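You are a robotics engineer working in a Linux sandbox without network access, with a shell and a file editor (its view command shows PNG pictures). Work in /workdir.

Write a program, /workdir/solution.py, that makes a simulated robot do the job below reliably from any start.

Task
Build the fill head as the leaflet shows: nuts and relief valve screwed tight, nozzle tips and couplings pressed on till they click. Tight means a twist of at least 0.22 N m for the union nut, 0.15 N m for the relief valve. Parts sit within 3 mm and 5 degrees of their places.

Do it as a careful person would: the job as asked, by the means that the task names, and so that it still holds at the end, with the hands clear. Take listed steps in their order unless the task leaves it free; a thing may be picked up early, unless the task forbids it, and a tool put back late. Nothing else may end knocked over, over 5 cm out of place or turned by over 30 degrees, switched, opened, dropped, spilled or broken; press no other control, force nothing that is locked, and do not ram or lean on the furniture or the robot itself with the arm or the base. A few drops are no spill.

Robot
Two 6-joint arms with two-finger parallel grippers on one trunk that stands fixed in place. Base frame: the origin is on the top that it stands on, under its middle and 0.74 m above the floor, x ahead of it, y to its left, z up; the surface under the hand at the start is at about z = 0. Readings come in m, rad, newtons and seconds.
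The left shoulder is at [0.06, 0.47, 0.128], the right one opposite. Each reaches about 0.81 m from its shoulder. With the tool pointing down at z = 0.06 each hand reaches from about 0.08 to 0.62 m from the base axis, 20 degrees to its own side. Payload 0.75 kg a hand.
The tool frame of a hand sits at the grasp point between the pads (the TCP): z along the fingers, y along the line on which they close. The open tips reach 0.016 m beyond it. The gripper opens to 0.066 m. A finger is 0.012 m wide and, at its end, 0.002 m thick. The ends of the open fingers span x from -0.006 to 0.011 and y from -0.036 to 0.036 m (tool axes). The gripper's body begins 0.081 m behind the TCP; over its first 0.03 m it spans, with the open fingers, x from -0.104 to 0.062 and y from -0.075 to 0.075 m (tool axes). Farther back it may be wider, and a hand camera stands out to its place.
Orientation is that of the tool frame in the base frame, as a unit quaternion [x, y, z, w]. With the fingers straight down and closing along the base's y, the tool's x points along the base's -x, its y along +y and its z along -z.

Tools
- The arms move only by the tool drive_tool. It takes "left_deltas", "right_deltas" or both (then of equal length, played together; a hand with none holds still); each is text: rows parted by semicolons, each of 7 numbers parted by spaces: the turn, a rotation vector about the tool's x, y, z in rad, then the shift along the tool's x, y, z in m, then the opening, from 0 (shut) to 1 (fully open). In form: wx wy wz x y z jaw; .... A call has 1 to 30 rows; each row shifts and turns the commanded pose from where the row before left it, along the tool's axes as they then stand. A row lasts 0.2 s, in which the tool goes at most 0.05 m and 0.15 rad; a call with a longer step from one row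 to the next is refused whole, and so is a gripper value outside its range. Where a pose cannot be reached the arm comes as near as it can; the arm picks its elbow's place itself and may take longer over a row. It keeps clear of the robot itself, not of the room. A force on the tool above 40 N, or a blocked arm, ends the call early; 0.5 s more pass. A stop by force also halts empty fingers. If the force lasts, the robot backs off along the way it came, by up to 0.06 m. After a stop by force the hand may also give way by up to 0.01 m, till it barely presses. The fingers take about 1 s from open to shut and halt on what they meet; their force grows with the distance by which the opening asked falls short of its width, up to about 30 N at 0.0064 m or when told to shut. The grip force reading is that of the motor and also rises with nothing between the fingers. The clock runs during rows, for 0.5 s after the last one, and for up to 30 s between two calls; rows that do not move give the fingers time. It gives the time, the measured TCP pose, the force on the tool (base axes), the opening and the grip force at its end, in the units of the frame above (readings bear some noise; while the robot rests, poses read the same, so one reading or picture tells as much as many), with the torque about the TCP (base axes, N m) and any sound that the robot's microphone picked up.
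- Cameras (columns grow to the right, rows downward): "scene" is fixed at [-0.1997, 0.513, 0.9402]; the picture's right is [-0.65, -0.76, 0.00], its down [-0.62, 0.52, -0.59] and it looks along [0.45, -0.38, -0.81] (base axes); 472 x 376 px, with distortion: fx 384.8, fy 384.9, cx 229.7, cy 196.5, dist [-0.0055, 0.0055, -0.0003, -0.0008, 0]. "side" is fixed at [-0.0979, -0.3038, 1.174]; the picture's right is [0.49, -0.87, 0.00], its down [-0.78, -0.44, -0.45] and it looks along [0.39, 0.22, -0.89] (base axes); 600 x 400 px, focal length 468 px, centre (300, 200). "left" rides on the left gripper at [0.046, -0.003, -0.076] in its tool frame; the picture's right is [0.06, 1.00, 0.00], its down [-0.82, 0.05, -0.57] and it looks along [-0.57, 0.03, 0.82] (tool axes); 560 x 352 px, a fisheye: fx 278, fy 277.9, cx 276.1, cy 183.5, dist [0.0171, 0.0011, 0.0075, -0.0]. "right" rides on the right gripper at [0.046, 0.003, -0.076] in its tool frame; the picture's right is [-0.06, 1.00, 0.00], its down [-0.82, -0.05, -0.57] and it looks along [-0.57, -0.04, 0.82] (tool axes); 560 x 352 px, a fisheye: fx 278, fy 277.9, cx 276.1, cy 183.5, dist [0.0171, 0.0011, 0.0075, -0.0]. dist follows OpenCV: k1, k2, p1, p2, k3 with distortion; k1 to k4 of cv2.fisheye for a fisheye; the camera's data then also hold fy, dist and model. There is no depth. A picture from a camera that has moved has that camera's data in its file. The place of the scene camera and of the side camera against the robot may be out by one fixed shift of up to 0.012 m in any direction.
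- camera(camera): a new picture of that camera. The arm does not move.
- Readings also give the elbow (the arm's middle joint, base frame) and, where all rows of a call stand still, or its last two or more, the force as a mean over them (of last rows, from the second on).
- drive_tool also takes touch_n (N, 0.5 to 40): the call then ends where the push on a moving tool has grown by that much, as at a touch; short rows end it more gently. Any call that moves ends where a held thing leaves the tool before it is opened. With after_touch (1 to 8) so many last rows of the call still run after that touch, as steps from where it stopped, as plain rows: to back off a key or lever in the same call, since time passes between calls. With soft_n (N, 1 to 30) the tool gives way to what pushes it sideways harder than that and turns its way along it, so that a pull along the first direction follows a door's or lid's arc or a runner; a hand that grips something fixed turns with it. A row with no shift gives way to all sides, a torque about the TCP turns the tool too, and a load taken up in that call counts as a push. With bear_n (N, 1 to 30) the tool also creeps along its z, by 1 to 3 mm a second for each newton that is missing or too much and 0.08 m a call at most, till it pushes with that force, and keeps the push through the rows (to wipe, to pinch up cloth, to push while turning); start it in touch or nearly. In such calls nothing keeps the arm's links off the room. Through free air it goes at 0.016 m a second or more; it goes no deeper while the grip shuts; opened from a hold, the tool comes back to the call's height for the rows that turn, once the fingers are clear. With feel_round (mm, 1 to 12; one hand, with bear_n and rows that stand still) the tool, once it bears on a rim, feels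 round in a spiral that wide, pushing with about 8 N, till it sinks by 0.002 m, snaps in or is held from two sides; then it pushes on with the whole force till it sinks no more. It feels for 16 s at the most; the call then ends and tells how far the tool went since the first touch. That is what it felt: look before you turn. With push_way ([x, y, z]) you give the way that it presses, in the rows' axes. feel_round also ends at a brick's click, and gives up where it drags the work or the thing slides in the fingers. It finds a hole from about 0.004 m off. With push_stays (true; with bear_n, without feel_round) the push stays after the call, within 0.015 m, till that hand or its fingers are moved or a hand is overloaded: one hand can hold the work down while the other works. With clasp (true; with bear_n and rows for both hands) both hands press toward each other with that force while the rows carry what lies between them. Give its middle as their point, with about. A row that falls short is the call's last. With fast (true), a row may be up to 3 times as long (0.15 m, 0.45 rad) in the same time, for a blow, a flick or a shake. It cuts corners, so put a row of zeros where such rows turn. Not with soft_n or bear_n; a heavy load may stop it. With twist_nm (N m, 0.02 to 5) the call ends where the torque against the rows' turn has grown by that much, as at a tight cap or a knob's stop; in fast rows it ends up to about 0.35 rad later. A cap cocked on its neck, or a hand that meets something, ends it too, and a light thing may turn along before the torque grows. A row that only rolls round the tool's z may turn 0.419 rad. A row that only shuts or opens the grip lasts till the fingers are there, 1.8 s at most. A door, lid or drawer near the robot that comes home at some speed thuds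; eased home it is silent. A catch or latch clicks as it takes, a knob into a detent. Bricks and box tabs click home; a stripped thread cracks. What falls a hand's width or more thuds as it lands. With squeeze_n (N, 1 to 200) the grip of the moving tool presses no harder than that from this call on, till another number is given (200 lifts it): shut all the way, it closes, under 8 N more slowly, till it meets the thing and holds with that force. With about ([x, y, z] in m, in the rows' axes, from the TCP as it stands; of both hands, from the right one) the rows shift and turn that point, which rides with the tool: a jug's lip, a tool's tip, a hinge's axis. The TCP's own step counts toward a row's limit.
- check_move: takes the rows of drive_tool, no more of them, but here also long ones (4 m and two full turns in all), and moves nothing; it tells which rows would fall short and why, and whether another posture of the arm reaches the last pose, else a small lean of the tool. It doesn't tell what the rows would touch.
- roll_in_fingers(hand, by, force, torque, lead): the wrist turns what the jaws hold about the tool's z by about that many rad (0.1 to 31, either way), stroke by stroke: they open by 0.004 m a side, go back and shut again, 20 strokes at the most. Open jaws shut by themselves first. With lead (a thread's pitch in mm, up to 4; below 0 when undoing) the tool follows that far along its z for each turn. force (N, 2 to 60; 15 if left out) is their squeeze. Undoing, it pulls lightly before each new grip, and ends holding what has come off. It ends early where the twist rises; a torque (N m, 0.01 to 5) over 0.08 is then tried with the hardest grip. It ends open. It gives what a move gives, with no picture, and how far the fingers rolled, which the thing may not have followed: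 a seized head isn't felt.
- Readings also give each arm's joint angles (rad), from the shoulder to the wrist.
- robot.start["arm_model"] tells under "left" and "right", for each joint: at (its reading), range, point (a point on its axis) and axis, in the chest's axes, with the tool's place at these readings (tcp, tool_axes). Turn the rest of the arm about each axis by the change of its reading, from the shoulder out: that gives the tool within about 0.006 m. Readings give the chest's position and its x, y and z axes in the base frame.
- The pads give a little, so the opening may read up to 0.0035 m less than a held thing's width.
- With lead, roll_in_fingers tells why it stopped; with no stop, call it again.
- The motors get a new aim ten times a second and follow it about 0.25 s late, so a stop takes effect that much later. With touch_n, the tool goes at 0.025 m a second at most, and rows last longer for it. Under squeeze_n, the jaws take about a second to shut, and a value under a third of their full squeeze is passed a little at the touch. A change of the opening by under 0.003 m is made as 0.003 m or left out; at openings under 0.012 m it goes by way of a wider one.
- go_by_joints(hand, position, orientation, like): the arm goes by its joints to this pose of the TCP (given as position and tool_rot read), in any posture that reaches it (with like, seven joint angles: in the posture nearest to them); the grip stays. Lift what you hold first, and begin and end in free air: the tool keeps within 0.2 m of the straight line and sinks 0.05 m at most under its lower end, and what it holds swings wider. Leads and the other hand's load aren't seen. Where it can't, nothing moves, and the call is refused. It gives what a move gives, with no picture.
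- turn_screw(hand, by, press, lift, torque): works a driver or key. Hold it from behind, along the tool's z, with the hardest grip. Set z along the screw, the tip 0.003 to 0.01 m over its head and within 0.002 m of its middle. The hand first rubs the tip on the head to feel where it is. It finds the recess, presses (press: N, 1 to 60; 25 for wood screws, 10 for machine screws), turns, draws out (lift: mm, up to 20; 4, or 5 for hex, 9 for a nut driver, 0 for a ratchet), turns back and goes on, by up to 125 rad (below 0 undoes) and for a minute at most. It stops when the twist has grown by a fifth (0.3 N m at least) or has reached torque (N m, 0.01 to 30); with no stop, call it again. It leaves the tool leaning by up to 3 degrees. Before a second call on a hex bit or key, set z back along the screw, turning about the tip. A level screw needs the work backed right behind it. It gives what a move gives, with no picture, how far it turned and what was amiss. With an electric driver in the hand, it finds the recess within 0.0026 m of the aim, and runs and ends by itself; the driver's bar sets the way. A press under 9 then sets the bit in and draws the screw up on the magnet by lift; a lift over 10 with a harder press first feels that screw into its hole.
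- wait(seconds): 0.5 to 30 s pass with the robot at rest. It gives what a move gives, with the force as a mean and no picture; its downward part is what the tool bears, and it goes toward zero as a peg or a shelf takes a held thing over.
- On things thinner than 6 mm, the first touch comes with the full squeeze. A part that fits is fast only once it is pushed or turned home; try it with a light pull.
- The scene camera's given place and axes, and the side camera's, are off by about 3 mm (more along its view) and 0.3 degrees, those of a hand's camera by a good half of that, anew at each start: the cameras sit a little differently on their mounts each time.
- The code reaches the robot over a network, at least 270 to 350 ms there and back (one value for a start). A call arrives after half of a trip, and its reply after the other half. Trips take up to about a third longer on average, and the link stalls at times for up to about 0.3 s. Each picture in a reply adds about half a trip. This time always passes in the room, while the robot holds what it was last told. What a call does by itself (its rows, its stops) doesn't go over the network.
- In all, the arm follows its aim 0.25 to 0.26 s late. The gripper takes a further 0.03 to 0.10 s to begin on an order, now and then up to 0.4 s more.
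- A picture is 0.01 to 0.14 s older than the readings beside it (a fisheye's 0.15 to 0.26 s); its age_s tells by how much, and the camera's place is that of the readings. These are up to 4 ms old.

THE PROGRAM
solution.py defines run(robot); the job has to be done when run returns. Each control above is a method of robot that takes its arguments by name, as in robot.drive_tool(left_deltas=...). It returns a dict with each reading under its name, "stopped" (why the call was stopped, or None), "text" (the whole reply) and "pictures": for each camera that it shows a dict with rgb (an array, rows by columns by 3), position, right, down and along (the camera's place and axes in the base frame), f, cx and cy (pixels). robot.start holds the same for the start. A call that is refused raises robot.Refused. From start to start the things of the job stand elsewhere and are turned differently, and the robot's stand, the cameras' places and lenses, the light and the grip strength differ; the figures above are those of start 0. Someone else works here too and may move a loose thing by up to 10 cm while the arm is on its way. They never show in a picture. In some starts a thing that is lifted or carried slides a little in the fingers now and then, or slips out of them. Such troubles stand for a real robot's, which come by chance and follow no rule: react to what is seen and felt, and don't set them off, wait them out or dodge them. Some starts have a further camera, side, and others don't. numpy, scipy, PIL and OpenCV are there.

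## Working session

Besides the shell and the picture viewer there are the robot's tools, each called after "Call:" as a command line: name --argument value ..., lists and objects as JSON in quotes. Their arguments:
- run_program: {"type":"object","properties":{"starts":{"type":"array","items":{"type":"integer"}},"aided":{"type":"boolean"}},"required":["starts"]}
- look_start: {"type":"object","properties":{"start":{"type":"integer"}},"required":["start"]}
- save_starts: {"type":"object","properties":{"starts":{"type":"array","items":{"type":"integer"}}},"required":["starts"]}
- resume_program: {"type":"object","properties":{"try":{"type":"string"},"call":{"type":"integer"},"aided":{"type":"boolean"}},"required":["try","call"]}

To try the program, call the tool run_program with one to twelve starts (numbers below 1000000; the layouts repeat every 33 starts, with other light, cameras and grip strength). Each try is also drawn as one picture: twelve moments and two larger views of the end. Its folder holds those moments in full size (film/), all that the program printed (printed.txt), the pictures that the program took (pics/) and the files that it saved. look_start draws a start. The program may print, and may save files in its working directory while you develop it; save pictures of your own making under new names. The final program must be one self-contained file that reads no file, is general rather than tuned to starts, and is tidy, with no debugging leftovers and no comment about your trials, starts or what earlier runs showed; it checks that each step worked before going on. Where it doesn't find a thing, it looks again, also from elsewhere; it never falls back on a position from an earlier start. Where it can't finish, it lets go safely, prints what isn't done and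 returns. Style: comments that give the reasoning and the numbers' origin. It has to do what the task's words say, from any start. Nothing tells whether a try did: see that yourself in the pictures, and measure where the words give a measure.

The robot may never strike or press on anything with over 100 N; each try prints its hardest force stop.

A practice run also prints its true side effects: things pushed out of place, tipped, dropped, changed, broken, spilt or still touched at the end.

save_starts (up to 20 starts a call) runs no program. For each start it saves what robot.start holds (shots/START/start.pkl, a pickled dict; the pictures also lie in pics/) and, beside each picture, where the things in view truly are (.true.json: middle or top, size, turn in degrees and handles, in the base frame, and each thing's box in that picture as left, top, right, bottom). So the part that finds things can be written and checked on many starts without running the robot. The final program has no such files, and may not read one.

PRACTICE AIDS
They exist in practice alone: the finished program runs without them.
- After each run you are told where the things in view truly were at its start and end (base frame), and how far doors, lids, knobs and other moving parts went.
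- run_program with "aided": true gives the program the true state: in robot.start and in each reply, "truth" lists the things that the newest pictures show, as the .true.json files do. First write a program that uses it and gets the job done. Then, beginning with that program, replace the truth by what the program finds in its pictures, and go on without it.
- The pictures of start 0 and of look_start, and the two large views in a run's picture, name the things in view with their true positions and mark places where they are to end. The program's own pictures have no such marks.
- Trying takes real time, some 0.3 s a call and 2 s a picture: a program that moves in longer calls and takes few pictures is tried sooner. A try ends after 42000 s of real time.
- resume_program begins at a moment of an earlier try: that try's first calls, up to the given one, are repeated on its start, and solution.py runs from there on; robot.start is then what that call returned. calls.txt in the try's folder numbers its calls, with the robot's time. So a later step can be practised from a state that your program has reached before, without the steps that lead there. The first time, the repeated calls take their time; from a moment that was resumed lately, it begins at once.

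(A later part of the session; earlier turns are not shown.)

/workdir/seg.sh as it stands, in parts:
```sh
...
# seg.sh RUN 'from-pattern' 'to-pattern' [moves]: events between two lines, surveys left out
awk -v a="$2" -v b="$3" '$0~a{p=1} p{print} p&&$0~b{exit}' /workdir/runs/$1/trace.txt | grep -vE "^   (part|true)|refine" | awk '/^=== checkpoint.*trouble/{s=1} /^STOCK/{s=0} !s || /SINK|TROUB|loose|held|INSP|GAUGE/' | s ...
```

```bash
cd /workdir; sed -n 1,30p src/10_geometry.py; cat src/40_arm.py
```

```text
"""Builds the fill head: relief valve, fill tubes, union nuts, can bells, nozzle tips, couplings.

The arms' readings are degrees off, so everything is placed by the hand cameras:

1. Each arm looks at the bolted manifold from several postures and learns its own errors.
2. The table is surveyed from above, and the loose parts are found by their outlines.
3. Seat by seat, in the leaflet's order, a part is brought over: set down and taken anew on
   the way where no one grip will do. It is then screwed or pressed home, and its height gauged.
4. Whatever doesn't work out raises Trouble: the hands are cleared, the seat and the table are
   looked at again, and the step is tried anew, by another grip if there is one.

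Lengths are in m and angles in rad, unless they are said to be otherwise.
"""
import re
from collections import Counter, namedtuple
from copy import copy
from functools import lru_cache
from itertools import islice, product

import cv2
import numpy as np
from scipy.ndimage import binary_dilation, binary_erosion, label
from scipy.spatial import ConvexHull
from scipy.spatial.transform import Rotation

X, Y, Z = np.eye(3)
MM = 0.001


# --------------------------------------------------------------------------
# --------------------------------------------------------------------------
# The arms. Joints: waist, shoulder, elbow, forearm roll, wrist pitch, tool roll.
# --------------------------------------------------------------------------

# Link lengths from robot.start["arm_model"].
UPPER_ARM, FOREARM, HAND = np.array([0.05955, 0, 0.3]), 0.3, 0.1997
# Inside the joints' ranges, and away from the stretched elbow and the straight wrist.
LOWEST = np.array([-2.95, -1.65, 0.37, -2.85, 0.25, -2.9])
HIGHEST = np.array([2.95, 1.21, 3.0, 2.85, 2.17, 2.9])
# N m / rad, from the readings of force against the joints' deflections.
STIFFNESS = np.array([43, 265, 227, 10.4, 37, 10.4])
POINTING_DOWN = np.diag([-1.0, 1, -1])
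# The robot keeps a hand well away from its arm's base. Probed with check_move, that is as if each of these
# points of the tool (x, y, z, distance) had to keep its distance from the base's middle, give or take 20 mm.
BERTHS = np.array([(0, 33, -86, 167), (0, -33, -86, 167), (0, 36, -17, 138), (0, -36, -17, 138), (-105, 0, -143, 139)]) * MM
BERTH_DOUBT = 20 * MM


class Trouble(Exception):
    """A step has not worked out; the text says how."""


def tool_turn(azimuth, tilt):
    """Fingers down, then raised by tilt towards the azimuth; the fisheye is then underneath."""
    return rot_z(azimuth) @ rot_y(-tilt) @ POINTING_DOWN


class Arm:
    """One arm: where its tool truly is, and how to get it to a pose in spite of friction.

    The readings differ from the truth by degrees. A Kalman filter, fed by pictures of the
    manifold, learns the reasons: joint offsets, sag under gravity, play in the forearm, the
    base's place and the camera's mount. A last part holds only near the latest picture.
    """

    OFFSETS, SAG, PLAY, BASE, MOUNT, LOCAL = (slice(0, 6), slice(6, 10), 10, slice(11, 14),
                                              slice(14, 20), slice(20, 26))
    LOCAL_SPREAD = spread(1e-3, 1.5e-3, 2e-3, 5e-3, 4e-3, 3e-3)

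    def __init__(self, robot, side):
        self.robot, self.side = robot, side
        self.sign = 1 if side == "left" else -1
        self.shoulder = np.add(robot.start["arm_model"][side]["point"][1], robot.start["chest position"])
        self.clicked = False
        self.read(robot.start)
        self.given_mount = invert(self.forward(self.q)) @ picture_pose(robot.start["pictures"][side])
        self.state = np.zeros(26)
        self.covariance = spread(0.02, 0.02, 0.025, 0.05, 0.05, 0.05, 1.5e-3, 3e-3, 0.01, 0.01, 0.01,
                                 0.008, 0.008, 0.005, *[0.003] * 3, *[0.002] * 3, *[0] * 6)
        self.covariance[self.LOCAL, self.LOCAL] = self.LOCAL_SPREAD
        self.last_look = self.q
        self.command, self.aim, self.direction = self.q, self.q, np.zeros(6)
        self.jaw = self.jaw_sent = 1.0
        self.held = self.grip = self.style = self.table_tint = None
        # The pose from which the hand last went down to its work, and its opening there.
        self.above, self.opening = None, FULL_OPENING

    # ---- kinematics

    def links(self, q):
        """The frames of upper arm, forearm, forearm's end and tool."""
        upper = frame(rot_z(q[0]) @ rot_y(q[1]), self.shoulder)
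        fore = upper @ frame(rot_y(q[2]), UPPER_ARM)
        wrist = fore @ frame(rot_z(q[3]), FOREARM * Z)
        pitch = rot_y(q[4])
        return upper, fore, wrist, wrist @ frame(pitch @ rot_z(q[5]), HAND * pitch[:, 2])

    def forward(self, q):
        return self.links(q)[3]

    def inverse(self, T):
        """The joints for a pose, with the wrist pitched down; None if it is out of reach."""
        wrist = T[:3, 3] - HAND * T[:3, 2] - self.shoulder
        upper, slant = norm(UPPER_ARM), np.arctan2(UPPER_ARM[0], UPPER_ARM[2])
        cosine = (wrist @ wrist - upper ** 2 - FOREARM ** 2) / (2 * upper * FOREARM)
        if abs(cosine) > 1:
            return None
        bend, waist = np.arccos(cosine), heading(wrist)
        lean = np.arctan2(norm(wrist[:2]), wrist[2]) - np.arctan2(FOREARM * np.sin(bend), upper + FOREARM * cosine)
        M = (rot_z(waist) @ rot_y(lean + bend)).T @ T[:3, :3]
        return np.array([waist, lean - slant, bend + slant, np.arctan2(M[1, 2], M[0, 2]),
                         np.arccos(np.clip(M[2, 2], -1, 1)), np.arctan2(M[2, 1], -M[2, 0])])

    def gravity(self, q):
        """The torque of the arm's own weight on each joint; the masses (kg) are estimates."""
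        upper, fore, wrist, tool = self.links(q)
        hand = 0.8 * (apply(tool, [-0.01, 0, -0.1]) - wrist[:3, 3])
        from_elbow = hand + 0.8 * FOREARM * fore[:3, 2] + 0.73 * 0.187 * fore[:3, 2]
        from_shoulder = from_elbow + upper[:3, :3] @ (1.53 * UPPER_ARM + 0.79 * 0.207 * Z)
        moments = np.array([from_shoulder, from_elbow, hand, hand])
        axes = np.array([upper[:3, 1], upper[:3, 1], fore[:3, 2], wrist[:3, 1]])
        return np.r_[0, 9.81 * (moments[:, 0] * axes[:, 1] - moments[:, 1] * axes[:, 0]), 0]

    def berth(self, q):
        """About how much nearer to its base the robot would let the hand come."""
        return (norm(apply(self.forward(q), BERTHS[:, :3]) - [*self.shoulder[:2], 0.03]) - BERTHS[:, 3]).min()

    def allows(self, path):
        """Whether the robot would let the hand go along this path, and 4 mm nearer to the base too."""
        inward = unit((self.shoulder - self.forward(path[-1])[:3, 3]) * [1, 1, 0]) * 4 * MM
        poses = [self.forward(q) for q in np.linspace(self.command, raised(self, path[0], 0.12, 0), 9)]
        poses += [shifted(self.forward(q + self.lag(q, np.zeros(6))), inward) for q in path]
        return "robot's body" not in self.robot.check_move(**self.rows(steps(poses)))["text"]

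    # ---- the true pose

    def nearness(self, q):
        return np.exp(-norm(q - self.last_look) / 0.8)

    def error(self, q, state, torque):
        """True joints minus read ones."""
        error = state[self.OFFSETS] + state[self.LOCAL] * self.nearness(q) + np.r_[0, state[self.SAG], 0] * torque
        error[3] += state[self.PLAY] * np.tanh(torque[3] / 0.05)
        return error

    def tool(self, q=None):
        q = self.q if q is None else q
        return shifted(self.forward(q + self.error(q, self.state, self.gravity(q))), self.state[self.BASE])

    def mount(self):
        return self.given_mount @ from_twist(self.state[self.MOUNT])

    def joints_for(self, T, exact=True):
        """The readings at which the tool truly has this pose; None outside the safe ranges.

        Plans are made without exact, and keep some of the range for later corrections.
        """
        true = self.inverse(shifted(T, -self.state[self.BASE]))
        if true is None:
            return None
        q = true - self.state[self.OFFSETS]
        for _ in range(2 if exact else 0):
            q = true - self.error(q, self.state, self.gravity(q))
        return q if np.minimum(q - LOWEST, HIGHEST - q).min() > (0 if exact else 0.05) else None

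    def look(self):
        """A new picture. The camera's pose comes from the joints: the one sent with it is 1 to 2 mm out."""
        picture = self.robot.camera(camera=self.side)["pictures"][self.side]
        kept = self.nearness(self.q)
        self.state[self.LOCAL] *= kept
        self.covariance[self.LOCAL] *= kept
        self.covariance[:, self.LOCAL] *= kept
        self.covariance[self.LOCAL, self.LOCAL] += (1 - 0.95 * kept ** 2) * self.LOCAL_SPREAD
        self.last_look = self.q
        return View(picture, self.tool() @ self.mount(), self.mount(), self.width, self.table_tint)

    def sensitivity(self, model):
        """How the state moves a model at this pose in the picture, as a twist in its axes."""
        torque = self.gravity(self.q)

        def camera(state):
            tool = shifted(self.forward(self.q + self.error(self.q, state, torque)), state[self.BASE])
            return tool @ self.given_mount @ from_twist(state[self.MOUNT])

        back = invert(model) @ camera(self.state)
        return np.array([to_twist(back @ invert(camera(self.state + 1e-5 * e)) @ model) / 1e-5
                         for e in np.eye(len(self.state))]).T

    def learn(self, sensitivity, fit):
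        """Take in a fit whose guess and spread came from the state by this sensitivity."""
        change, self.covariance = fit.correct(self.covariance, sensitivity)
        self.state = self.state + change

    def learn_mount(self, view):
        """The open fingers show where the camera sits on the hand."""
        sensitivity = np.zeros((6, len(self.state)))
        sensitivity[:, self.MOUNT] = -carry_over(view.mount)
        covariance = sensitivity @ self.covariance @ sensitivity.T + spread(*[1e-3] * 3, *[0.15 * MM] * 3)
        edges = finger_edges(self.width)
        fit = Fit(view, invert(view.mount), covariance, lambda eye: edges, view.lit)
        if fit.share < 0.7:
            return False
        self.learn(sensitivity, fit)
        view.mount, view.pose = self.mount(), self.tool() @ self.mount()
        return True

    # ---- moving

    def read(self, reply):
        self.reply = reply
        turn = Rotation.from_quat(reply[self.side + "_tool_rot"]).as_matrix()
        q = self.inverse(frame(turn, reply[self.side + "_position"]))
        self.q = self.joint_readings(reply) if q is None else q
        self.width, self.thrust = reply[self.side + "_gripper_width"], reply[self.side + "_force"][2]
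        self.clicked |= bool(re.search("heard:.*(snap|click)", reply.get("text", "")))

    def joint_signs(self):
        """The left arm counts its waist and its two rolls the other way round."""
        return np.array([-self.sign, 1, 1, -self.sign, 1, -self.sign])

    def joint_readings(self, reply):
        return np.delete(reply[self.side + "_joint angles"], 2) * self.joint_signs()

    def lag(self, q, direction):
        """Command minus reading for joints that arrive in this direction (from measured steps)."""
        torque = self.gravity(q)
        sag = np.array([0, 3, 7.5, 0, 1, 0]) + np.array([0, 2.8, 0, 8, 5, 0]) * torque
        friction = np.array([2.2, 9.5, 7.5, 2.5, 3.3, 2.8]) + np.array([0, 1.35, 0, 0, 0, 0]) * abs(torque)
        return (direction * friction - sag) * 1e-3

    def yielding(self, q, point):
        """How far (rad) each joint gives when this point of the tool pushes with one newton along x, y or z."""
        places = [apply(self.forward(q + 1e-5 * e), point) for e in np.eye(6)]
        return (places - apply(self.forward(q), point)) / 1e-5 / STIFFNESS[:, None]

    def synchronise(self):
        """Make the robot's commanded pose a known one: rows only tell changes."""
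        command = self.q + self.lag(self.q, np.zeros(6))
        T = self.forward(command)
        self.read(self.robot.go_by_joints(
            hand=self.side, position=T[:3, 3].tolist(), orientation=Rotation.from_matrix(T[:3, :3]).as_quat().tolist(),
            like=np.insert(command * self.joint_signs(), 2, 0).tolist()))
        self.command, self.aim, self.direction = command, self.q, np.zeros(6)

    def rows(self, twists):
        return {self.side + "_deltas": ";".join(" ".join(f"{v:.7f}" for v in (*twist, self.jaw)) for twist in twists)}

    def send(self, commands, step=45 * MM, pause=1, **options):
        """Drive the commanded joints through these values, a row going one step at the most."""
        poses, last = [self.forward(self.command)], self.command
        for command in commands:
            count = 1
            while True:
                part = [self.forward(last + (command - last) * (k + 1) / count) for k in range(count)]
                rows = np.array(steps(poses[-1:] + part))
                excess = max(norm(rows[:, :3]).max() / 0.14, norm(rows[:, 3:]).max() / step,
                             abs(command - last).max() / count / 0.2)
                if excess <= 1:
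                    break
                count = max(count + 1, int(count * excess))
            poses, last = poses + part, command
        # A row that only changes the opening lasts till the fingers are there.
        rows = [np.zeros(6)] * int(self.jaw != self.jaw_sent) + steps(poses) + [np.zeros(6)] * pause
        self.jaw_sent = self.jaw
        for first in range(0, len(rows), 30):
            self.read(self.robot.drive_tool(**self.rows(rows[first:first + 30]), **options))
            barred = "out of reach" in self.reply["text"]
            if barred or self.reply["stopped"]:
                # A stop puts the command where the tool is, but keeps most of what held the arm up.
                self.command = self.q + 0.75 * self.lag(self.q, np.zeros(6))
                self.aim, self.direction = self.q, np.zeros(6)
                self.check_load()
                if barred:
                    raise Trouble("the " + self.side + " arm would meet the robot's own body")
                return False
        self.command = last
        self.check_load()
        return True

    def check_load(self):
        if self.held and self.width < 3 * MM:
            part, self.held = self.held, None
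            part.pose, part.state = self.tool() @ self.grip, "lost"
            raise Trouble("the " + part.shape.name + " has slipped out of the fingers")

    def follow(self, path, free=True, load=0, **options):
        """Bring the readings through these joint values; load is what the joints will give by.

        False if the robot stopped the move.
        """
        commands, travel = [], np.ptp([self.aim, *path], axis=0)
        if travel.max() > 0.8:      # in a long move, joints that stand still creep to their command
            self.direction = self.direction * (travel > 0.01)
        for q in path:
            self.direction = np.where(abs(q - self.aim) > 1.2e-3, np.sign(q - self.aim), self.direction)
            self.aim = q
            commands.append(q + self.lag(q, self.direction) + load)
        if not self.send(commands, **options):
            return False
        if free:
            self.trim()
        return True

    def trim(self):
        """Book what a free move has left over as an error in the command, so the next makes up for it.

        The tool's place drifts slowly, so most of its error stays; its turn mostly scatters.
        """
        aimed, reached = self.forward(self.aim), self.forward(self.q)
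        standing = self.inverse(frame(aimed[:3, :3], reached[:3, 3]))
        if standing is not None and norm(reached[:3, 3] - aimed[:3, 3]) < 16 * MM:
            self.command = self.command + 0.7 * (standing - self.aim) + 0.25 * (self.q - standing)

    def miss(self, T, point=(0, 0, 0)):
        """How far a point that rides with the tool is from where this pose would have it."""
        return apply(T, point) - apply(self.tool(), point)

    def home_in(self, T, point=(0, 0, 0), within=0.5 * MM):
        """Come down to the pose again until a point of the tool is that near its place, seen from above.

        Every joint backs off and arrives the way it will go on, so that friction acts alike each time.
        Arrivals still scatter, so a little more is allowed with each try.
        """
        for allowed in within + 0.1 * MM * np.arange(9):
            q, above = self.joints_for(T), self.joints_for(shifted(T, 3 * MM * Z))
            if q is None or above is None or norm(self.miss(T, point) * [1, 1, 0.25]) < allowed:
                return
            onward = np.where(abs(q - above) > 0.4e-3, np.sign(q - above), np.where(self.direction < 0, -1, 1))
            back = q - onward * np.maximum(abs(q - above), [3e-3, 6e-3, 4e-3, 3e-3, 3e-3, 3e-3])
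            self.follow([back, back, q])

    def set_jaw(self, width, **options):
        self.jaw = float(np.clip(width / FULL_OPENING, 0, 1))
        self.send([], **options)
```

```bash
cd /workdir; cat src/50_cell.py
```

```text
# --------------------------------------------------------------------------
# The work cell: what stands where, and looking at it.
# --------------------------------------------------------------------------

# The line of sight (tool axes) through the middle of the picture's part above the fingers.
SIGHT = unit(np.array([-0.3, 0, 0.95]))
# The tallest loose things, the tubes in their rack, stay below this.
UNSEEN_HEIGHT = 135 * MM
# A thing is there if it shows with this clarity; the bare table gives about half of it.
CLEAR = 0.3


def table_tint(view):
    """The tint of the bare table, which fills most of a picture taken from high up."""
    tint = view.tint()[(view.free > 0) & (view.rgb[..., 1] > 40)]
    tint = tint[tint[:, 1] > -0.1]
    return np.median(tint[tint[:, 0] > np.percentile(tint[:, 0], 90) - 0.1], 0)


class Cell:
    def __init__(self, robot):
        self.robot = robot
        self.arms = [Arm(robot, "left"), Arm(robot, "right")]
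        self.manifold = None
        self.plate, self.parts, self.rack, self.seats = [], [], [], leaflet_steps()
        self.gone = []      # parts that turned out not to be where they were thought to be
        # Until the table has been surveyed, tubes may stand anywhere and the leaflet anywhere behind.
        self.floor, self.rng = UNSEEN_HEIGHT, np.random.default_rng(0)
        self.leaflet = [Body(Box((0, -550, 0), (10, 550, 270)), frame(at=0.5 * X))]

    def bodies(self, without=()):
        stand = [Body(shape, frame(at=(arm.shoulder + arm.state[arm.BASE]) * [1, 1, 0]))
                 for arm in self.arms for shape in (ARM_BASE, BASE_BOX)]
        return [b for b in [Body(POLE, frame())] + stand + self.plate + self.rack + self.leaflet + self.parts
                if b not in without]

    def other(self, arm):
        return self.arms[arm is self.arms[0]]

    def space(self, arm, without=()):
        upper, fore, _, tool = self.other(arm).links(self.other(arm).q)
        limbs = [Body(shape, pose) for shape, pose in zip(LIMBS, (upper, fore, tool))]
        return Space(self.bodies([arm.held, *without]) + limbs, self.floor)

    def travel(self, arm, goal):
        arm.above = None
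        load = arm.held and Hull(apply(arm.grip, arm.held.shape.skin))
        path = self.space(arm).route(arm, goal, max(arm.width, arm.jaw * FULL_OPENING), load, self.rng)
        if not arm.follow(path):
            raise Trouble("stopped on the way: " + arm.reply["stopped"])

    def viewpoint(self, arm, target, azimuth, tilt, distance):
        """The joints at which the hand camera has the target in the free part of its picture."""
        turn = tool_turn(azimuth, tilt)
        return arm.joints_for(frame(turn, target - turn @ (distance * SIGHT + arm.given_mount[:3, 3])), False)

    # ---- the manifold, and the arms' errors

    def find_manifold(self, view):
        """Its place in a plan of the picture: a grey rectangle of its size with table beside it."""
        step = 4 * MM
        x, y = np.meshgrid(np.arange(0.1, 0.48, step), np.arange(-0.45, 0.45, step), indexing="ij")
        uv = view.pixels(np.stack([x, y, 0 * x + PLATE_TOP], -1))
        grey = sample(view.foreign().astype(np.float32), uv) * (sample(view.rgb, uv)[..., 0] > 55)
        vote = ((2 * grey - 1) * view.shows(uv)).astype(np.float32)
        size = np.round((PLATE.high - PLATE.low)[1::-1] / step).astype(int)
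        inner, outer = (cv2.boxFilter(vote, -1, tuple(size + k), normalize=False) for k in (0, 12))
        score = (2 * inner - outer) / size.prod()
        best = np.unravel_index(score.argmax(), score.shape)
        return frame(at=(x[best], y[best], 0)) if score[best] > 0.85 else None

    def landmarks(self, arm):
        """The edges of the manifold and of the tubes that stand in it, as far as nothing hides them."""
        if arm.held:
            arm.held.pose = arm.tool() @ arm.grip
        near = [b for b in self.bodies(self.plate[:6] + self.leaflet) if norm(b.pose[:2, 3] - self.manifold[:2, 3]) < 0.3]
        sources = [unhidden(manifold_edges, self.manifold, near)]
        for seat in self.seats:
            if seat.kind is TUBE and seat.part:
                sources.append(unhidden(lambda eye, at=seat.place: moved_edges(frame(at=at), TUBE.edges(eye - at)[::2]),
                                        self.manifold, [body for body in near if body is not seat.part] + self.plate[:1]))
        return lambda eye: np.vstack([source(eye) for source in sources])

    def sight_manifold(self, arm, view=None):
        """Take a picture and correct the arm's model by where the manifold shows in it."""
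        view = view or arm.look()
        sensitivity = arm.sensitivity(self.manifold)
        covariance = sensitivity @ arm.covariance @ sensitivity.T + spread(*[3e-4] * 3, *[0.1 * MM] * 3)
        fit = Fit(view, invert(view.pose) @ self.manifold, covariance, self.landmarks(arm))
        view.fixed = fit.matched >= 25 and fit.share > 0.6 and fit.surprise() < 5
        if view.fixed:
            arm.learn(sensitivity, fit)
            view.pose, view.mount = arm.tool() @ arm.mount(), arm.mount()
        return view

    def sight_loose(self, arm, part, shift):
        """Find a part near where it is thought to rest. Its known height also corrects the arm's model."""
        view = self.sight_manifold(arm)
        near = [body for body in self.bodies([part]) if body.distance(part.middle()[None])[0] < 0.12]

        def fit_of(guess):
            sensitivity = arm.sensitivity(guess.pose)
            covariance = sensitivity @ arm.covariance @ sensitivity.T + guess.doubt(shift)
            return Fit(view, invert(view.pose) @ guess.pose, covariance, unhidden(guess.edges, guess.pose, near))

        # Only from close by does the wide hole of a nut or a tip tell its foot from its top for sure.
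        kind, fit = part.shape, fit_of(part)
        rivals = [part.turned_over()] if kind in (NUT, TIP) else []
        if fit.quality < 0.55:
            rivals += [Part(kind, kind.resting(*attitude, part.middle())) for attitude in kind.attitudes(12)]
        rival = max(map(fit_of, rivals), key=lambda each: each.quality, default=fit)
        if rival.matched >= 20 and rival.quality > max(fit.quality + 0.15, 0.55):
            part.pose = view.pose @ rival.pose
            raise Trouble("the " + kind.name + " lies another way round")
        if fit.matched < 10 or max(fit.quality, fit.share - 0.1) < CLEAR:
            part.state = "lost"
            raise Trouble("the " + kind.name + " is not where it was")
        arm.learn(arm.sensitivity(part.pose), fit)
        part.pose = arm.tool() @ arm.mount() @ fit.pose

    def place_manifold(self, pose):
        self.manifold = pose
        pieces = [(PLATE, 0 * Z), (BRACKETS, 0 * Z), *((PORT, place) for place in PORT_PLACES),
                  (POST, BEER_PLACE), (STUD, STUD_PLACE), (POST, GAS_PLACE)]
        self.plate = [Body(shape, shifted(pose, place)) for shape, place in pieces]

    def calibrate(self, arm):
        """Look at the manifold from high up in postures that differ as much as they can."""
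        rng, space, first = self.rng, self.space(arm), self.manifold is None
        if first:
            # The manifold is put where the first picture has it; the base's place takes up the error.
            arm.covariance[arm.BASE, arm.BASE] += spread(0.03, 0.03, 0)
        postures = []
        while len(postures) < 60:
            target = (0.3 * X if first else self.manifold[:3, 3]) + [0, rng.uniform(-0.05, 0.15) * arm.sign, PLATE_TOP]
            q = self.viewpoint(arm, target, rng.uniform(-np.pi, np.pi), rng.uniform(-0.7, 0.7), rng.uniform(0.2, 0.34))
            if q is not None and abs(q[5]) < 2.2 and abs(q[3]) < 1.3 and space.gaps(arm, q, FULL_OPENING).min() >= space.FAR:
                postures.append(q)
        postures.sort(key=lambda q: -(arm.forward(q) @ arm.given_mount)[2, 3] + 0.3 * arm.forward(q)[2, 2])
        done, tints, mounted = [], [], False
        while len(done) < 7:
            if len(postures) < 44:
                raise Trouble("the " + arm.side + " hand's camera doesn't make out the manifold")
            q = postures.pop(0)
            self.travel(arm, q)
            view = arm.look()
            mounted = mounted or arm.learn_mount(view)
            tints.append(table_tint(view))
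            arm.table_tint = view.table_tint = np.median(tints, 0)
            if self.manifold is None and (pose := self.find_manifold(view)) is not None:
                self.place_manifold(pose)
            if self.manifold is not None and self.sight_manifold(arm, view).fixed:
                done.append(q)
                postures.sort(key=lambda p: -norm((p - np.array(done)) * [2, 1, 1, 1, 1, 0.4]).min())
        # Put the room's origin back where the robot has its own, as well as the arms so far tell.
        calibrated = [arm] if first else self.arms
        error = np.mean([each.state[each.BASE] for each in calibrated], 0) * [1, 1, 0]
        for each in calibrated:
            each.state[each.BASE] -= error
        self.place_manifold(shifted(self.manifold, -error))

    def park(self, arm):
        q = arm.joints_for(frame(tool_turn(0.5 * arm.sign, 0), (0.3, 0.6 * arm.sign, 0.27)))
        if abs(q - arm.q).max() > 0.1:
            self.travel(arm, q)

    # ---- the loose things

    def survey_postures(self, arm, scatter):
        """High over the arm's half of the table, with the camera turned all ways."""
        stations, space = [(0.24, 0.20), (0.38, 0.16), (0.42, 0.36), (0.41, 0.56), (0.28, 0.62), (0.28, 0.40)], self.space(arm)
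        for k, (x, y) in enumerate(stations):
            at = np.array([x, y * arm.sign, 0.23]) + scatter * self.rng.uniform(-1, 1, 3) * [0.05, 0.1, 0]
            for roll in np.array([-2.1, 0, 2.1])[::(-1) ** k] + scatter * self.rng.uniform(-0.7, 0.7):
                for tilt in (-0.15, 0, 0.15):
                    q = arm.joints_for(frame(tool_turn(heading(at - arm.shoulder) + roll, tilt), at))
                    if q is not None and space.gaps(arm, q, FULL_OPENING).min() > 20 * MM:
                        yield q
                        break

    def missing(self):
        """The kinds of part of which fewer are known than the leaflet needs."""
        return list(Counter(seat.kind for seat in self.seats) - Counter(part.shape for part in self.parts))

    def survey(self):
        """Look the table over; while parts are missing, again from other places, and heeding fainter signs."""
        for arm in self.arms:
            self.park(arm)
        views, self.floor = [], UNSEEN_HEIGHT
        try:
            for attempt, least in enumerate((0.44, 0.37, CLEAR)):
                for arm in self.arms:
                    arm.jaw = 1.0
                    for q in self.survey_postures(arm, attempt > 0):
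                        self.travel(arm, q)
                        views.append(self.sight_manifold(arm))
                    self.park(arm)
                self.take_stock(views, least)
                if not self.missing():
                    break
        finally:
            self.floor = 0.0

    def take_stock(self, views, least):
        """Keep what is still seen in its place, and look for the rest where the table isn't bare."""
        self.rack = [rack for rack in self.rack if clarity(rack, views, self.bodies(), 1.5 * MM) > CLEAR]
        self.parts = [part for part in self.parts if part.state == "fitted"
                      or part.state == "loose" and clarity(part, views, self.bodies(), 1.5 * MM) > least]
        known = self.bodies(self.leaflet)
        plan, found = Plan(views, known), []
        # The rack is the narrowest thing that is wider than a bell.
        for blob in plan.blobs(55 * MM):
            pose, length, width = plan.rectangle(blob)
            if 0.39 < length < 0.48 and 0.5 < pose[0, 3] < 0.8 and width > 0.08:
                turn = rot_z((heading(pose[:3, 1]) + np.pi / 2) % np.pi - np.pi / 2)
                foot = frame(turn, pose[:3, 3] - turn[:, 0] * width / 2)
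                self.leaflet = [Body(LEAFLET_FOOT, foot), Body(LEAFLET, foot @ frame(rot_y(LEAFLET_LEAN)))]
                plan.strike(pose, length, width)
            elif abs(length - 0.195) < 0.02 and abs(width - 0.067) < 0.015 and plan.apart(blob):
                self.rack = [Rack(pose)]
                clarity(self.rack[0], views, known, 3 * MM)
                plan.strike(pose, length, width)
        for blob in plan.blobs(6 * MM):
            if plan.rectangle(blob)[1] < 0.13 and plan.apart(blob):
                found += identify(plan, blob, self.missing(), views, known)
        # Tubes stand in the rack or in ports; an empty port looks a little like a tube from above.
        holes = [(apply(rack.pose, place), 0) for rack, place in product(self.rack, RACK_PLACES)]
        holes += [(apply(self.manifold, seat.place), 0.1) for seat in self.seats if seat.kind is TUBE and not seat.part]
        for place, likeness in holes:
            tube = Part(TUBE, frame(at=place))
            found.append((clarity(tube, views, known + self.rack, 1 * MM) - likeness, tube))
        self.admit(found, views, 0.44)
        for kind in self.missing():
            for value, part in Rummage(plan, views, self.bodies(), self.plate[:2] + self.rack).find(kind):
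                # What has misled once will look the same again.
                misled = sum(gone.shape is kind and norm(gone.middle() - part.middle()) < 20 * MM for gone in self.gone)
                found.append((value - 0.05 * misled, part))
        self.admit(found, views, least)

    def admit(self, found, views, least):
        """Take in the clearest of these parts, as many as are missing; no two can be in one place."""
        for value, part in sorted(found, key=lambda each: -each[0]):
            vacant = (all(body.distance(part.middle()[None]) > 3 * MM for body in self.bodies())
                      and all(part.distance(other.middle()[None]) > 3 * MM for other in self.parts))
            reach = min(norm((part.middle() - arm.shoulder)[:2]) for arm in self.arms)
            if value > least and vacant and 0.12 < reach < 0.68 and part.middle()[0] > -0.05 and part.shape in self.missing():
                part.shade = shade_of(part, views)
                self.parts.append(part)
```

View /workdir/runs/055_start98/film.png

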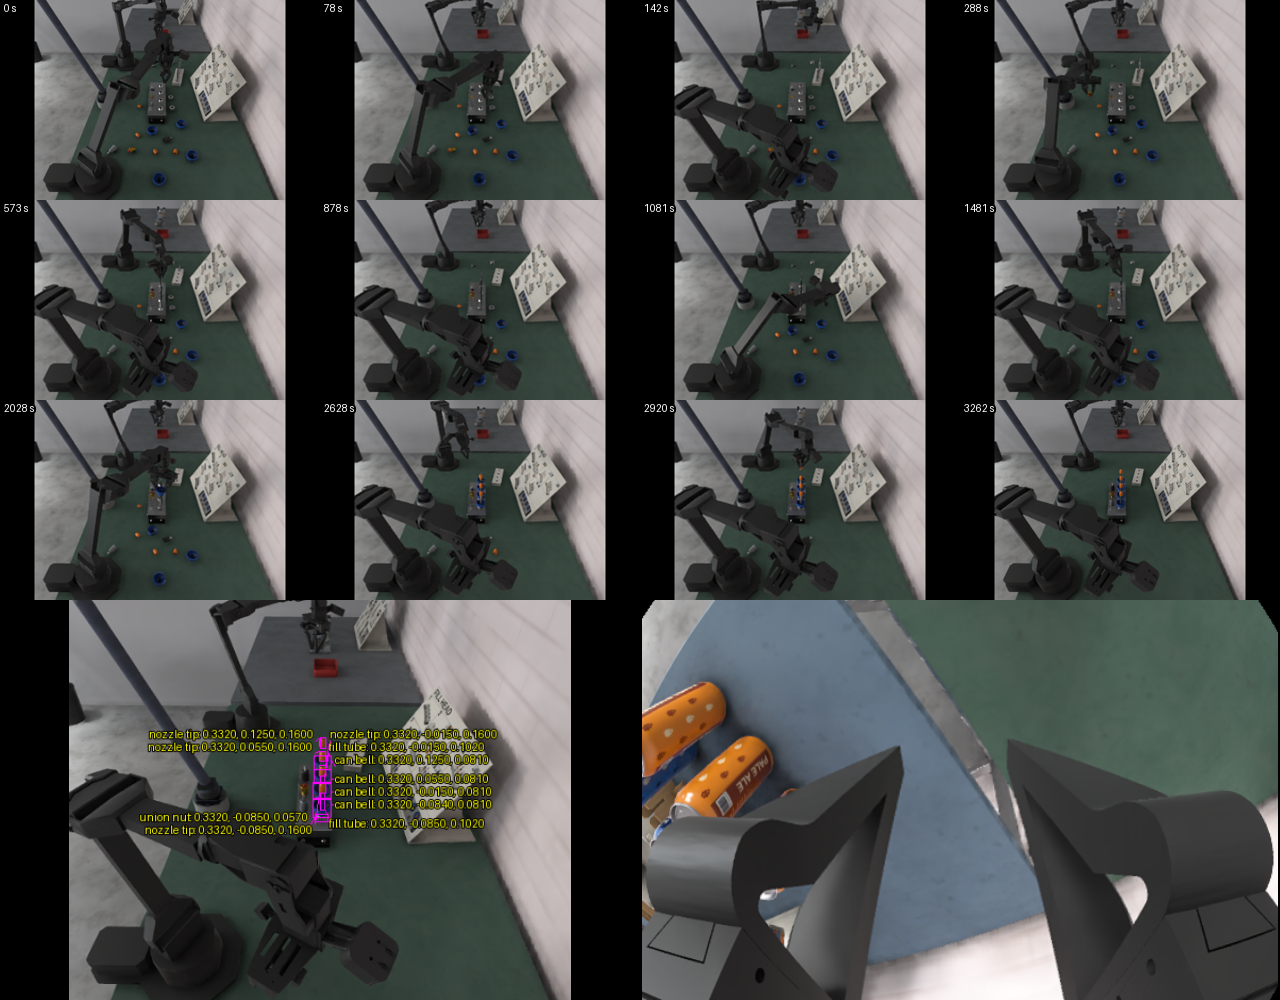

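```bash
cd /workdir; for f in runs/04[5-9]*/trace.txt runs/05*/trace.txt; do awk -v f=$(echo $f | cut -d/ -f2) '/^PUSH clicked False/{p=1;next} /^PUSH clicked True/{p=0} /^WAY/{p=0} p&&/^GAUGE/{gsub(/ +/," ");print f,$0;p=0}' $f; done | cut -c1-90; sed -n '/WAY nozzle tip 2 \[326/,/DONE nozzle tip 2/p' runs/055_start98/trace.txt | sed -E 's/ +/ /g; s/\[ /[/g; s/sight_manifold/M/; s/ Mz [-0-9.]+//' | cut -c1-120; cat src/58_ways.py | sed -n 40,99p
```

```text
045_start27 GAUGE nozzle tip 3 [-0.7 -0.9 0.7] ax [0.3 0.3]
047_start31 GAUGE nozzle tip 3 [0.2 0.4 3.3] ax [-3.2 -2.6]
047_start44 GAUGE nozzle tip 3 [ 0.8 0.8 18. ] ax [-0.4 -0.6]
047_start44 GAUGE nozzle tip 3 [ 0.1 0.3 -0.5] ax [0.3 0.9]
048_start36 GAUGE nozzle tip 2 [-0.1 -0.2 1.7] ax [-0.3 -4.2]
048_start36 GAUGE nozzle tip 2 [ 0.1 0.1 -0.6] ax [ 0.9 -0.6]
049_start49 GAUGE nozzle tip 1 [ 0.2 -0.2 9.1] ax [0.4 8.5]
050_start51 GAUGE nozzle tip 3 [0.5 0.8 4.8] ax [-3.9 -6.6]
050_start51 GAUGE nozzle tip 3 [0.5 0.9 4.4] ax [ 0.2 -5.9]
053_start73 GAUGE black coupling on BEER [-0.5 -0.1 3.1] ax [ 0.4 -0.9]
053_start74 GAUGE nozzle tip 3 [0.7 1. 2.9] ax [-1.7 -4.6]
053_start74 GAUGE nozzle tip 3 [0.4 0.7 3.4] ax [-1. -3.8]
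053_start74 GAUGE nozzle tip 3 [0.5 0.7 4.2] ax [-3.2 -7.8]
053_start74 GAUGE nozzle tip 3 [0. 0.2 4.4] ax [-1.8 -3.4]
053_start74 GAUGE nozzle tip 3 [ 0. -0.3 4.1] ax [-4. 3.1]
053_start76 GAUGE nozzle tip 3 [ 0.1 -0. 2.8] ax [-2. -3.9]
054_start74 GAUGE nozzle tip 3 [ 0. -0.2 4.4] ax [-2.3 -3.2]
055_start84 GAUGE nozzle tip 3 [0.3 0.6 2.9] ax [-1.7 -3.4]
055_start98 GAUGE nozzle tip 2 [-0.9 1.5 4.3] ax [-0.7 2.2]
WAY nozzle tip 2 [326. 58. 166.] l12(0.9+1.5)
 1288 2802s l [328 58 217] off [1.1 1.3 1.4] w27.8 g0 F [-7 10 -5]
 v273 M n62 sh1.00 q0.85 d [-0.8 0.7 0.1] ax [0. -0.1 -0. ]
 v273 fit_of n61 sh1.00 q0.95 d [0.4 -0.7 -0. ] ax [0.1 -0.6 0.3]
 v273 fit_of n49 sh0.78 q0.75 d [1.6 -2.9 -5.2] ax [-0.1 0.4 -0.2]
 1290 2805s l [328 55 179] off [0.1 -0.8 -0.3] w27.8 g0 F [2 -2 4]
 1291 2806s l [328 54 175] off [0.4 -1.7 0. ] w27.8 g0 F [1 -1 5]
 1292 2808s l [329 54 174] off [1. -1.6 -1.6] w16.5 g28 F [3 -3 10]
 1293 2811s l [326 55 212] off [-1.3 -1. -2.9] w16.5 g28 F [0 1 -6]
 v274 held n49 q0.74/0.74 pad [-0.3 -0. 1.4] lean 0.8 
 1295 2816s l [335 59 191] off [1.8 0.4 -0.9] w16.5 g28 F [11 -14 4]
 1296 2818s l [335 59 182] off [1.1 0.7 0. ] w16.5 g29 F [11 -13 4]
 v275 M n63 sh0.98 q0.81 d [0.4 -0.1 0. ] ax [-0.1 0. -0. ]
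 v275 held n46 q0.62/0.72 
 1298 2820s l [332 58 183] off [-1.6 -0.4 0.7] w16.5 g28 F [10 -15 4]
 1299 2822s l [332 58 184] off [-1.1 0.3 1.7] w16.5 g28 F [9 -13 4]
 1300 2824s l [334 59 181] off [0.2 0.4 -0.5] w16.5 g28 F [10 -14 4]
 1301 2825s l [334 58 176] off [0. -0.3 1.7] w16.5 g28 F [10 -12 5]
 1302 2827s l [334 58 174] off [0. -0.4 4.9] w16.5 g28 F [9 -11 7]
 1303 2828s l [334 58 174] off [0. -0.4 4.9] w16.5 g28 F [8 -11 6]
SINK nozzle tip 8.2 of 7.0 F6
 1304 2829s l [333 58 172] off [-0.1 0.2 -1.2] w16.5 g28 F [0 -4 9]
 1305 2831s l [334 58 171] off [0.1 -0.2 -0.1] w16.5 g28 F [2 -7 17]
 1306 2832s l [333 58 168] off [-0.2 -0.1 -2. ] w16.5 g28 F [-2 -4 15]
 1307 2833s l [333 58 166] off [-0. 0. -1.1] w16.5 g28 F [2 -8 22] heard: snap
 1308 2834s l [333 58 164] off [-0. 0. -0.9] w16.5 g28 F [4 -9 28]
 1309 2836s l [333 58 163] off [0.1 0.1 -0.6] w16.0 g28 F [4 -10 30]
 1310 2838s l [334 59 162] off [0.8 0.6 -0. ] w15.9 g28 F [-5 8 0]
PUSH clicked True
 1311 2840s l [334 59 162] off [0.3 1. 0.2] w27.9 g0 F [-4 5 -3]
 1312 2842s l [335 57 180] off [1.4 -0.9 3.6] w27.9 g0 F [3 -5 2]
 v276 M n61 sh0.94 q0.85 d [-0.2 -0.1 0.4] ax [-0. 0. -0.]
 v276 gauge n59 sh0.98 q0.86 d [-0.3 -0.3 0.5] ax [1.6 1.1 -0. ]
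GAUGE nozzle tip 2 [-0.3 -0.3 0.5] ax [1.6 1.1]
 1314 2844s l [335 57 189] off [-0.1 0.1 -2.7] w27.9 g0 F [-9 11 -5]
DONE nozzle tip 2 1314 2844s cpu 135 mem 278
        return Station(self, space, seat.kind, self.seat_pose(seat, height), rise or seat.entry - height + 15 * MM, seat)

    def way(self, part, seat):
        space = Space(self.bodies([part]))
        start = Station(self, space, part.shape, part.pose, self.RISE)
        return plan_way(start, self.seat_station(seat, space), self.stops(part, space, part.shape.rests[:2], seat))

    def to_come(self, kind):
        """What is yet to be fitted before the last part of this kind is needed."""
        last = max(k for k, seat in enumerate(self.seats) if seat.kind is kind)
        return [Body(seat.kind, self.seat_pose(seat)) for seat in self.seats[:last] if not seat.part]

    def cornered(self, part):
        """Whether a part lies so near the manifold that the fill head, as it grows, will cut it off."""
        coming = self.to_come(part.shape)
        if all(body.distance(part.middle()[None])[0] > 0.15 for body in coming):
            return False
        later = Station(self, Space(self.bodies(self.loose()) + coming), part.shape, part.pose, self.RISE)
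        return not any(later.gap(hold) > 2 * LEAST_GAP for how in product(self.arms, STYLES) if (hold := later.hold(*how)))

    def removal(self, part, crowded):
        """A leg that brings a part into the open, away from a crowded place; None if there is none."""
        kind, bodies = part.shape, self.bodies([part])
        start = Station(self, Space(bodies), kind, part.pose, self.RISE)
        # What stands on its head is laid on its side; no hand can turn it further in one go.
        stops = self.stops(part, Space(bodies + self.to_come(kind)), [np.pi / 2] if part.pose[2, 2] < -0.9 else kind.rests[:2])
        legs = (start.link(stop, STYLES + PINCHES) for stop in stops if not stop.seat and norm(stop.pose[:3, 3] - crowded) > 0.1)
        return min(islice(filter(None, legs), 4), key=lambda leg: leg.cost, default=None)

    def next_leg(self, seat):
        """The part to take up next for this seat, and where to bring it."""
        for part in self.loose():
            if part.shape is not seat.kind and self.cornered(part) and (leg := self.removal(part, part.middle())):
                return part, leg
        for part in self.candidates(seat):
            if way := self.way(part, seat):
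                return part, way[0]
        # With no way for it, a part, or else one of its neighbours, is first brought into the open.
        for blocked in (part.middle() for part in self.candidates(seat)):
            for part in sorted(self.loose(), key=lambda part: norm(part.middle() - blocked)):
                if norm(part.middle() - blocked) < 0.1 and (leg := self.removal(part, blocked)):
                    return part, leg
        # What was taken for such a part may be something else, so all of them are sought afresh.
        for part in self.loose():
            part.state = "lost" if part.shape is seat.kind else part.state
        raise Trouble("there is no " + seat.kind.name + " that a hand can bring")

    def loose(self):
        return [part for part in self.parts if part.state == "loose"]

    def candidates(self, seat):
        """The loose parts that may go on a seat: one that is perched on it, upright ones, then the nearest."""
        parts = [part for part in self.loose() if part.shape is seat.kind]
        if seat.kind is COUPLING:
            # The grey one goes on first, and is told by being at least 1.7 times as bright as the black one.
            parts.sort(key=lambda part: -part.shade)
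            told = len(parts) < 2 or parts[0].shade > 1.3 * parts[1].shade
            return parts[:1] if told and COUPLING not in self.missing() else []
        away = {part: norm((part.middle() - self.seat_pose(seat)[:3, 3])[:2]) for part in parts}
        return sorted(parts, key=lambda part: (away[part] > 20 * MM, part.pose[2, 2] < 0.99, away[part]))
```

```bash
cd /workdir; for r in 045_start27:3 047_start44:3 048_start36:2; do echo "== $r"; awk -v n="nozzle tip ${r#*:}" '/^PUSH clicked False/{p=1} p&&(/^(PUSH|GAUGE|DONE|TROUBLE|INSPECT)/||/heard/||/gauge/){gsub(/ +/," ");print substr($0,1,110)} p&&/^DONE/{p=0}' runs/${r%:*}/trace.txt; done; grep -h "nozzle" runs/04[578]_start{27,44,36}/result* 2>/dev/null | head; ls runs/048_start36
```

```text
== 045_start27:3
PUSH clicked False
 v349 gauge n63 sh1.00 q0.93 d [-0.7 -0.9 -0.4] ax [ 0.3 0.3 -0. ]
GAUGE nozzle tip 3 [-0.7 -0.9 0.7] ax [0.3 0.3]
INSPECT True
DONE nozzle tip 3 1466 3213s cpu 189 mem 283
== 047_start44:3
PUSH clicked False
 v205 gauge n54 sh0.81 q0.76 d [ 0.8 0.8 11. ] ax [-0.4 -0.6 -0. ]
GAUGE nozzle tip 3 [ 0.8 0.8 18. ] ax [-0.4 -0.6]
PUSH clicked False
 v209 gauge n2 sh0.03 q0.06 d [ 0.5 -0.3 -0.3] ax [ 0.4 -0.2 -0. ]
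TROUBLE the nozzle tip 3 isn't seen on its seat < gauge inspect press step assemble
INSPECT False
TROUBLE the nozzle tip 3 has come off < press step assemble run run
 v211 gauge n10 sh0.17 q0.16 d [ 1.2 -1. -2.2] ax [ 1.8 -1. -0. ]
TROUBLE the nozzle tip 3 isn't seen on its seat < gauge inspect recover assemble run
INSPECT False
TROUBLE the nozzle tip has slipped out of the fingers < check_load send follow push fit
 1353 2770s r [326 -39 127] off [0. 0. 0.] w0.0 g26 F [-1 -2 2] Mz 0.00 heard: snap stopped in row 2 (right ha
 v260 gauge n61 sh1.00 q0.94 d [ 0.3 0.7 -7.7] ax [ 1.1 2.2 -0.1]
GAUGE nozzle tip 3 [ 0.3 0.7 -0.7] ax [1.1 2.2]
INSPECT True
PUSH clicked False
 v264 gauge n66 sh1.00 q0.95 d [0.1 0.3 0.3] ax [ 0.3 0.9 -0. ]
GAUGE nozzle tip 3 [ 0.1 0.3 -0.5] ax [0.3 0.9]
INSPECT True
DONE nozzle tip 3 1390 2836s cpu 134 mem 285
== 048_start36:2
PUSH clicked False
 v228 gauge n23 sh0.35 q0.33 d [ -1.2 -0.8 -11.5] ax [-1.8 -1.6 -0. ]
TROUBLE the nozzle tip 3 isn't seen on its seat < gauge fit bring step assemble
 v230 gauge n14 sh0.22 q0.22 d [-1.3 0.2 -3.3] ax [-1. 0.4 -0. ]
TROUBLE the nozzle tip 3 isn't seen on its seat < gauge inspect recover assemble run
INSPECT False
 1457 3219s r [340 -21 175] off [ 1.8 -3.1 -4.5] w16.2 g33 F [ 4 7 18] Mz -0.01 heard: thud
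TROUBLE out of the right arm's reach < glide sink insert fit bring
 v351 gauge n9 sh0.15 q0.13 d [-0.4 -0.9 3.5] ax [ 0.2 -0.8 -0. ]
TROUBLE the nozzle tip 3 isn't seen on its seat < gauge inspect recover assemble run
INSPECT False
 1606 3547s l [338 -14 160] off [-4.1 5.4 -9.8] w15.7 g33 F [ 2 -9 27] Mz -0.01 heard: snap
PUSH clicked True
 v395 gauge n65 sh1.00 q0.93 d [ 0.6 -0.9 -1. ] ax [ 0.9 -0.6 -0. ]
GAUGE nozzle tip 3 [ 0.6 -0.9 -1. ] ax [ 0.9 -0.6]
DONE nozzle tip 3 1611 3554s cpu 217 mem 475
PUSH clicked False
 v436 gauge n59 sh1.00 q0.96 d [-0.1 -0.2 -5.3] ax [-0.3 -4.2 -0.2]
GAUGE nozzle tip 2 [-0.1 -0.2 1.7] ax [-0.3 -4.2]
PUSH clicked False
 v440 gauge n66 sh1.00 q0.94 d [ 0.1 0.1 -2.3] ax [ 0.9 -0.6 -0. ]
GAUGE nozzle tip 2 [ 0.1 0.1 -0.6] ax [ 0.9 -0.6]
INSPECT True
DONE nozzle tip 2 1771 3844s cpu 234 mem 475
calls.txt
ck_0107_survey.pkl
ck_0115_trouble.pkl
ck_0272_relief_valve.pkl
ck_0308_fill_tube_4.pkl
ck_0346_fill_tube_3.pkl
ck_0367_fill_tube_2.pkl
ck_0389_fill_tube_1.pkl
ck_0465_union_nut_4.pkl
ck_0635_union_nut_3.pkl
ck_0817_union_nut_2.pkl
ck_0894_union_nut_1.pkl
ck_0923_can_bell_4.pkl
ck_0966_can_bell_3.pkl
ck_1023_can_bell_2.pkl
ck_1066_can_bell_1.pkl
ck_1133_nozzle_tip_4.pkl
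ck_1182_trouble.pkl
ck_1465_trouble.pkl
ck_1611_nozzle_tip_3.pkl
ck_1619_trouble.pkl
ck_1771_nozzle_tip_2.pkl
ck_1834_nozzle_tip_1.pkl
ck_1915_grey_coupling_on_GAS.pkl
ck_1978_black_coupling_on_BEER.pkl
film
film.png
log.pkl
printed.txt
solution.py
trace.txt
views
```

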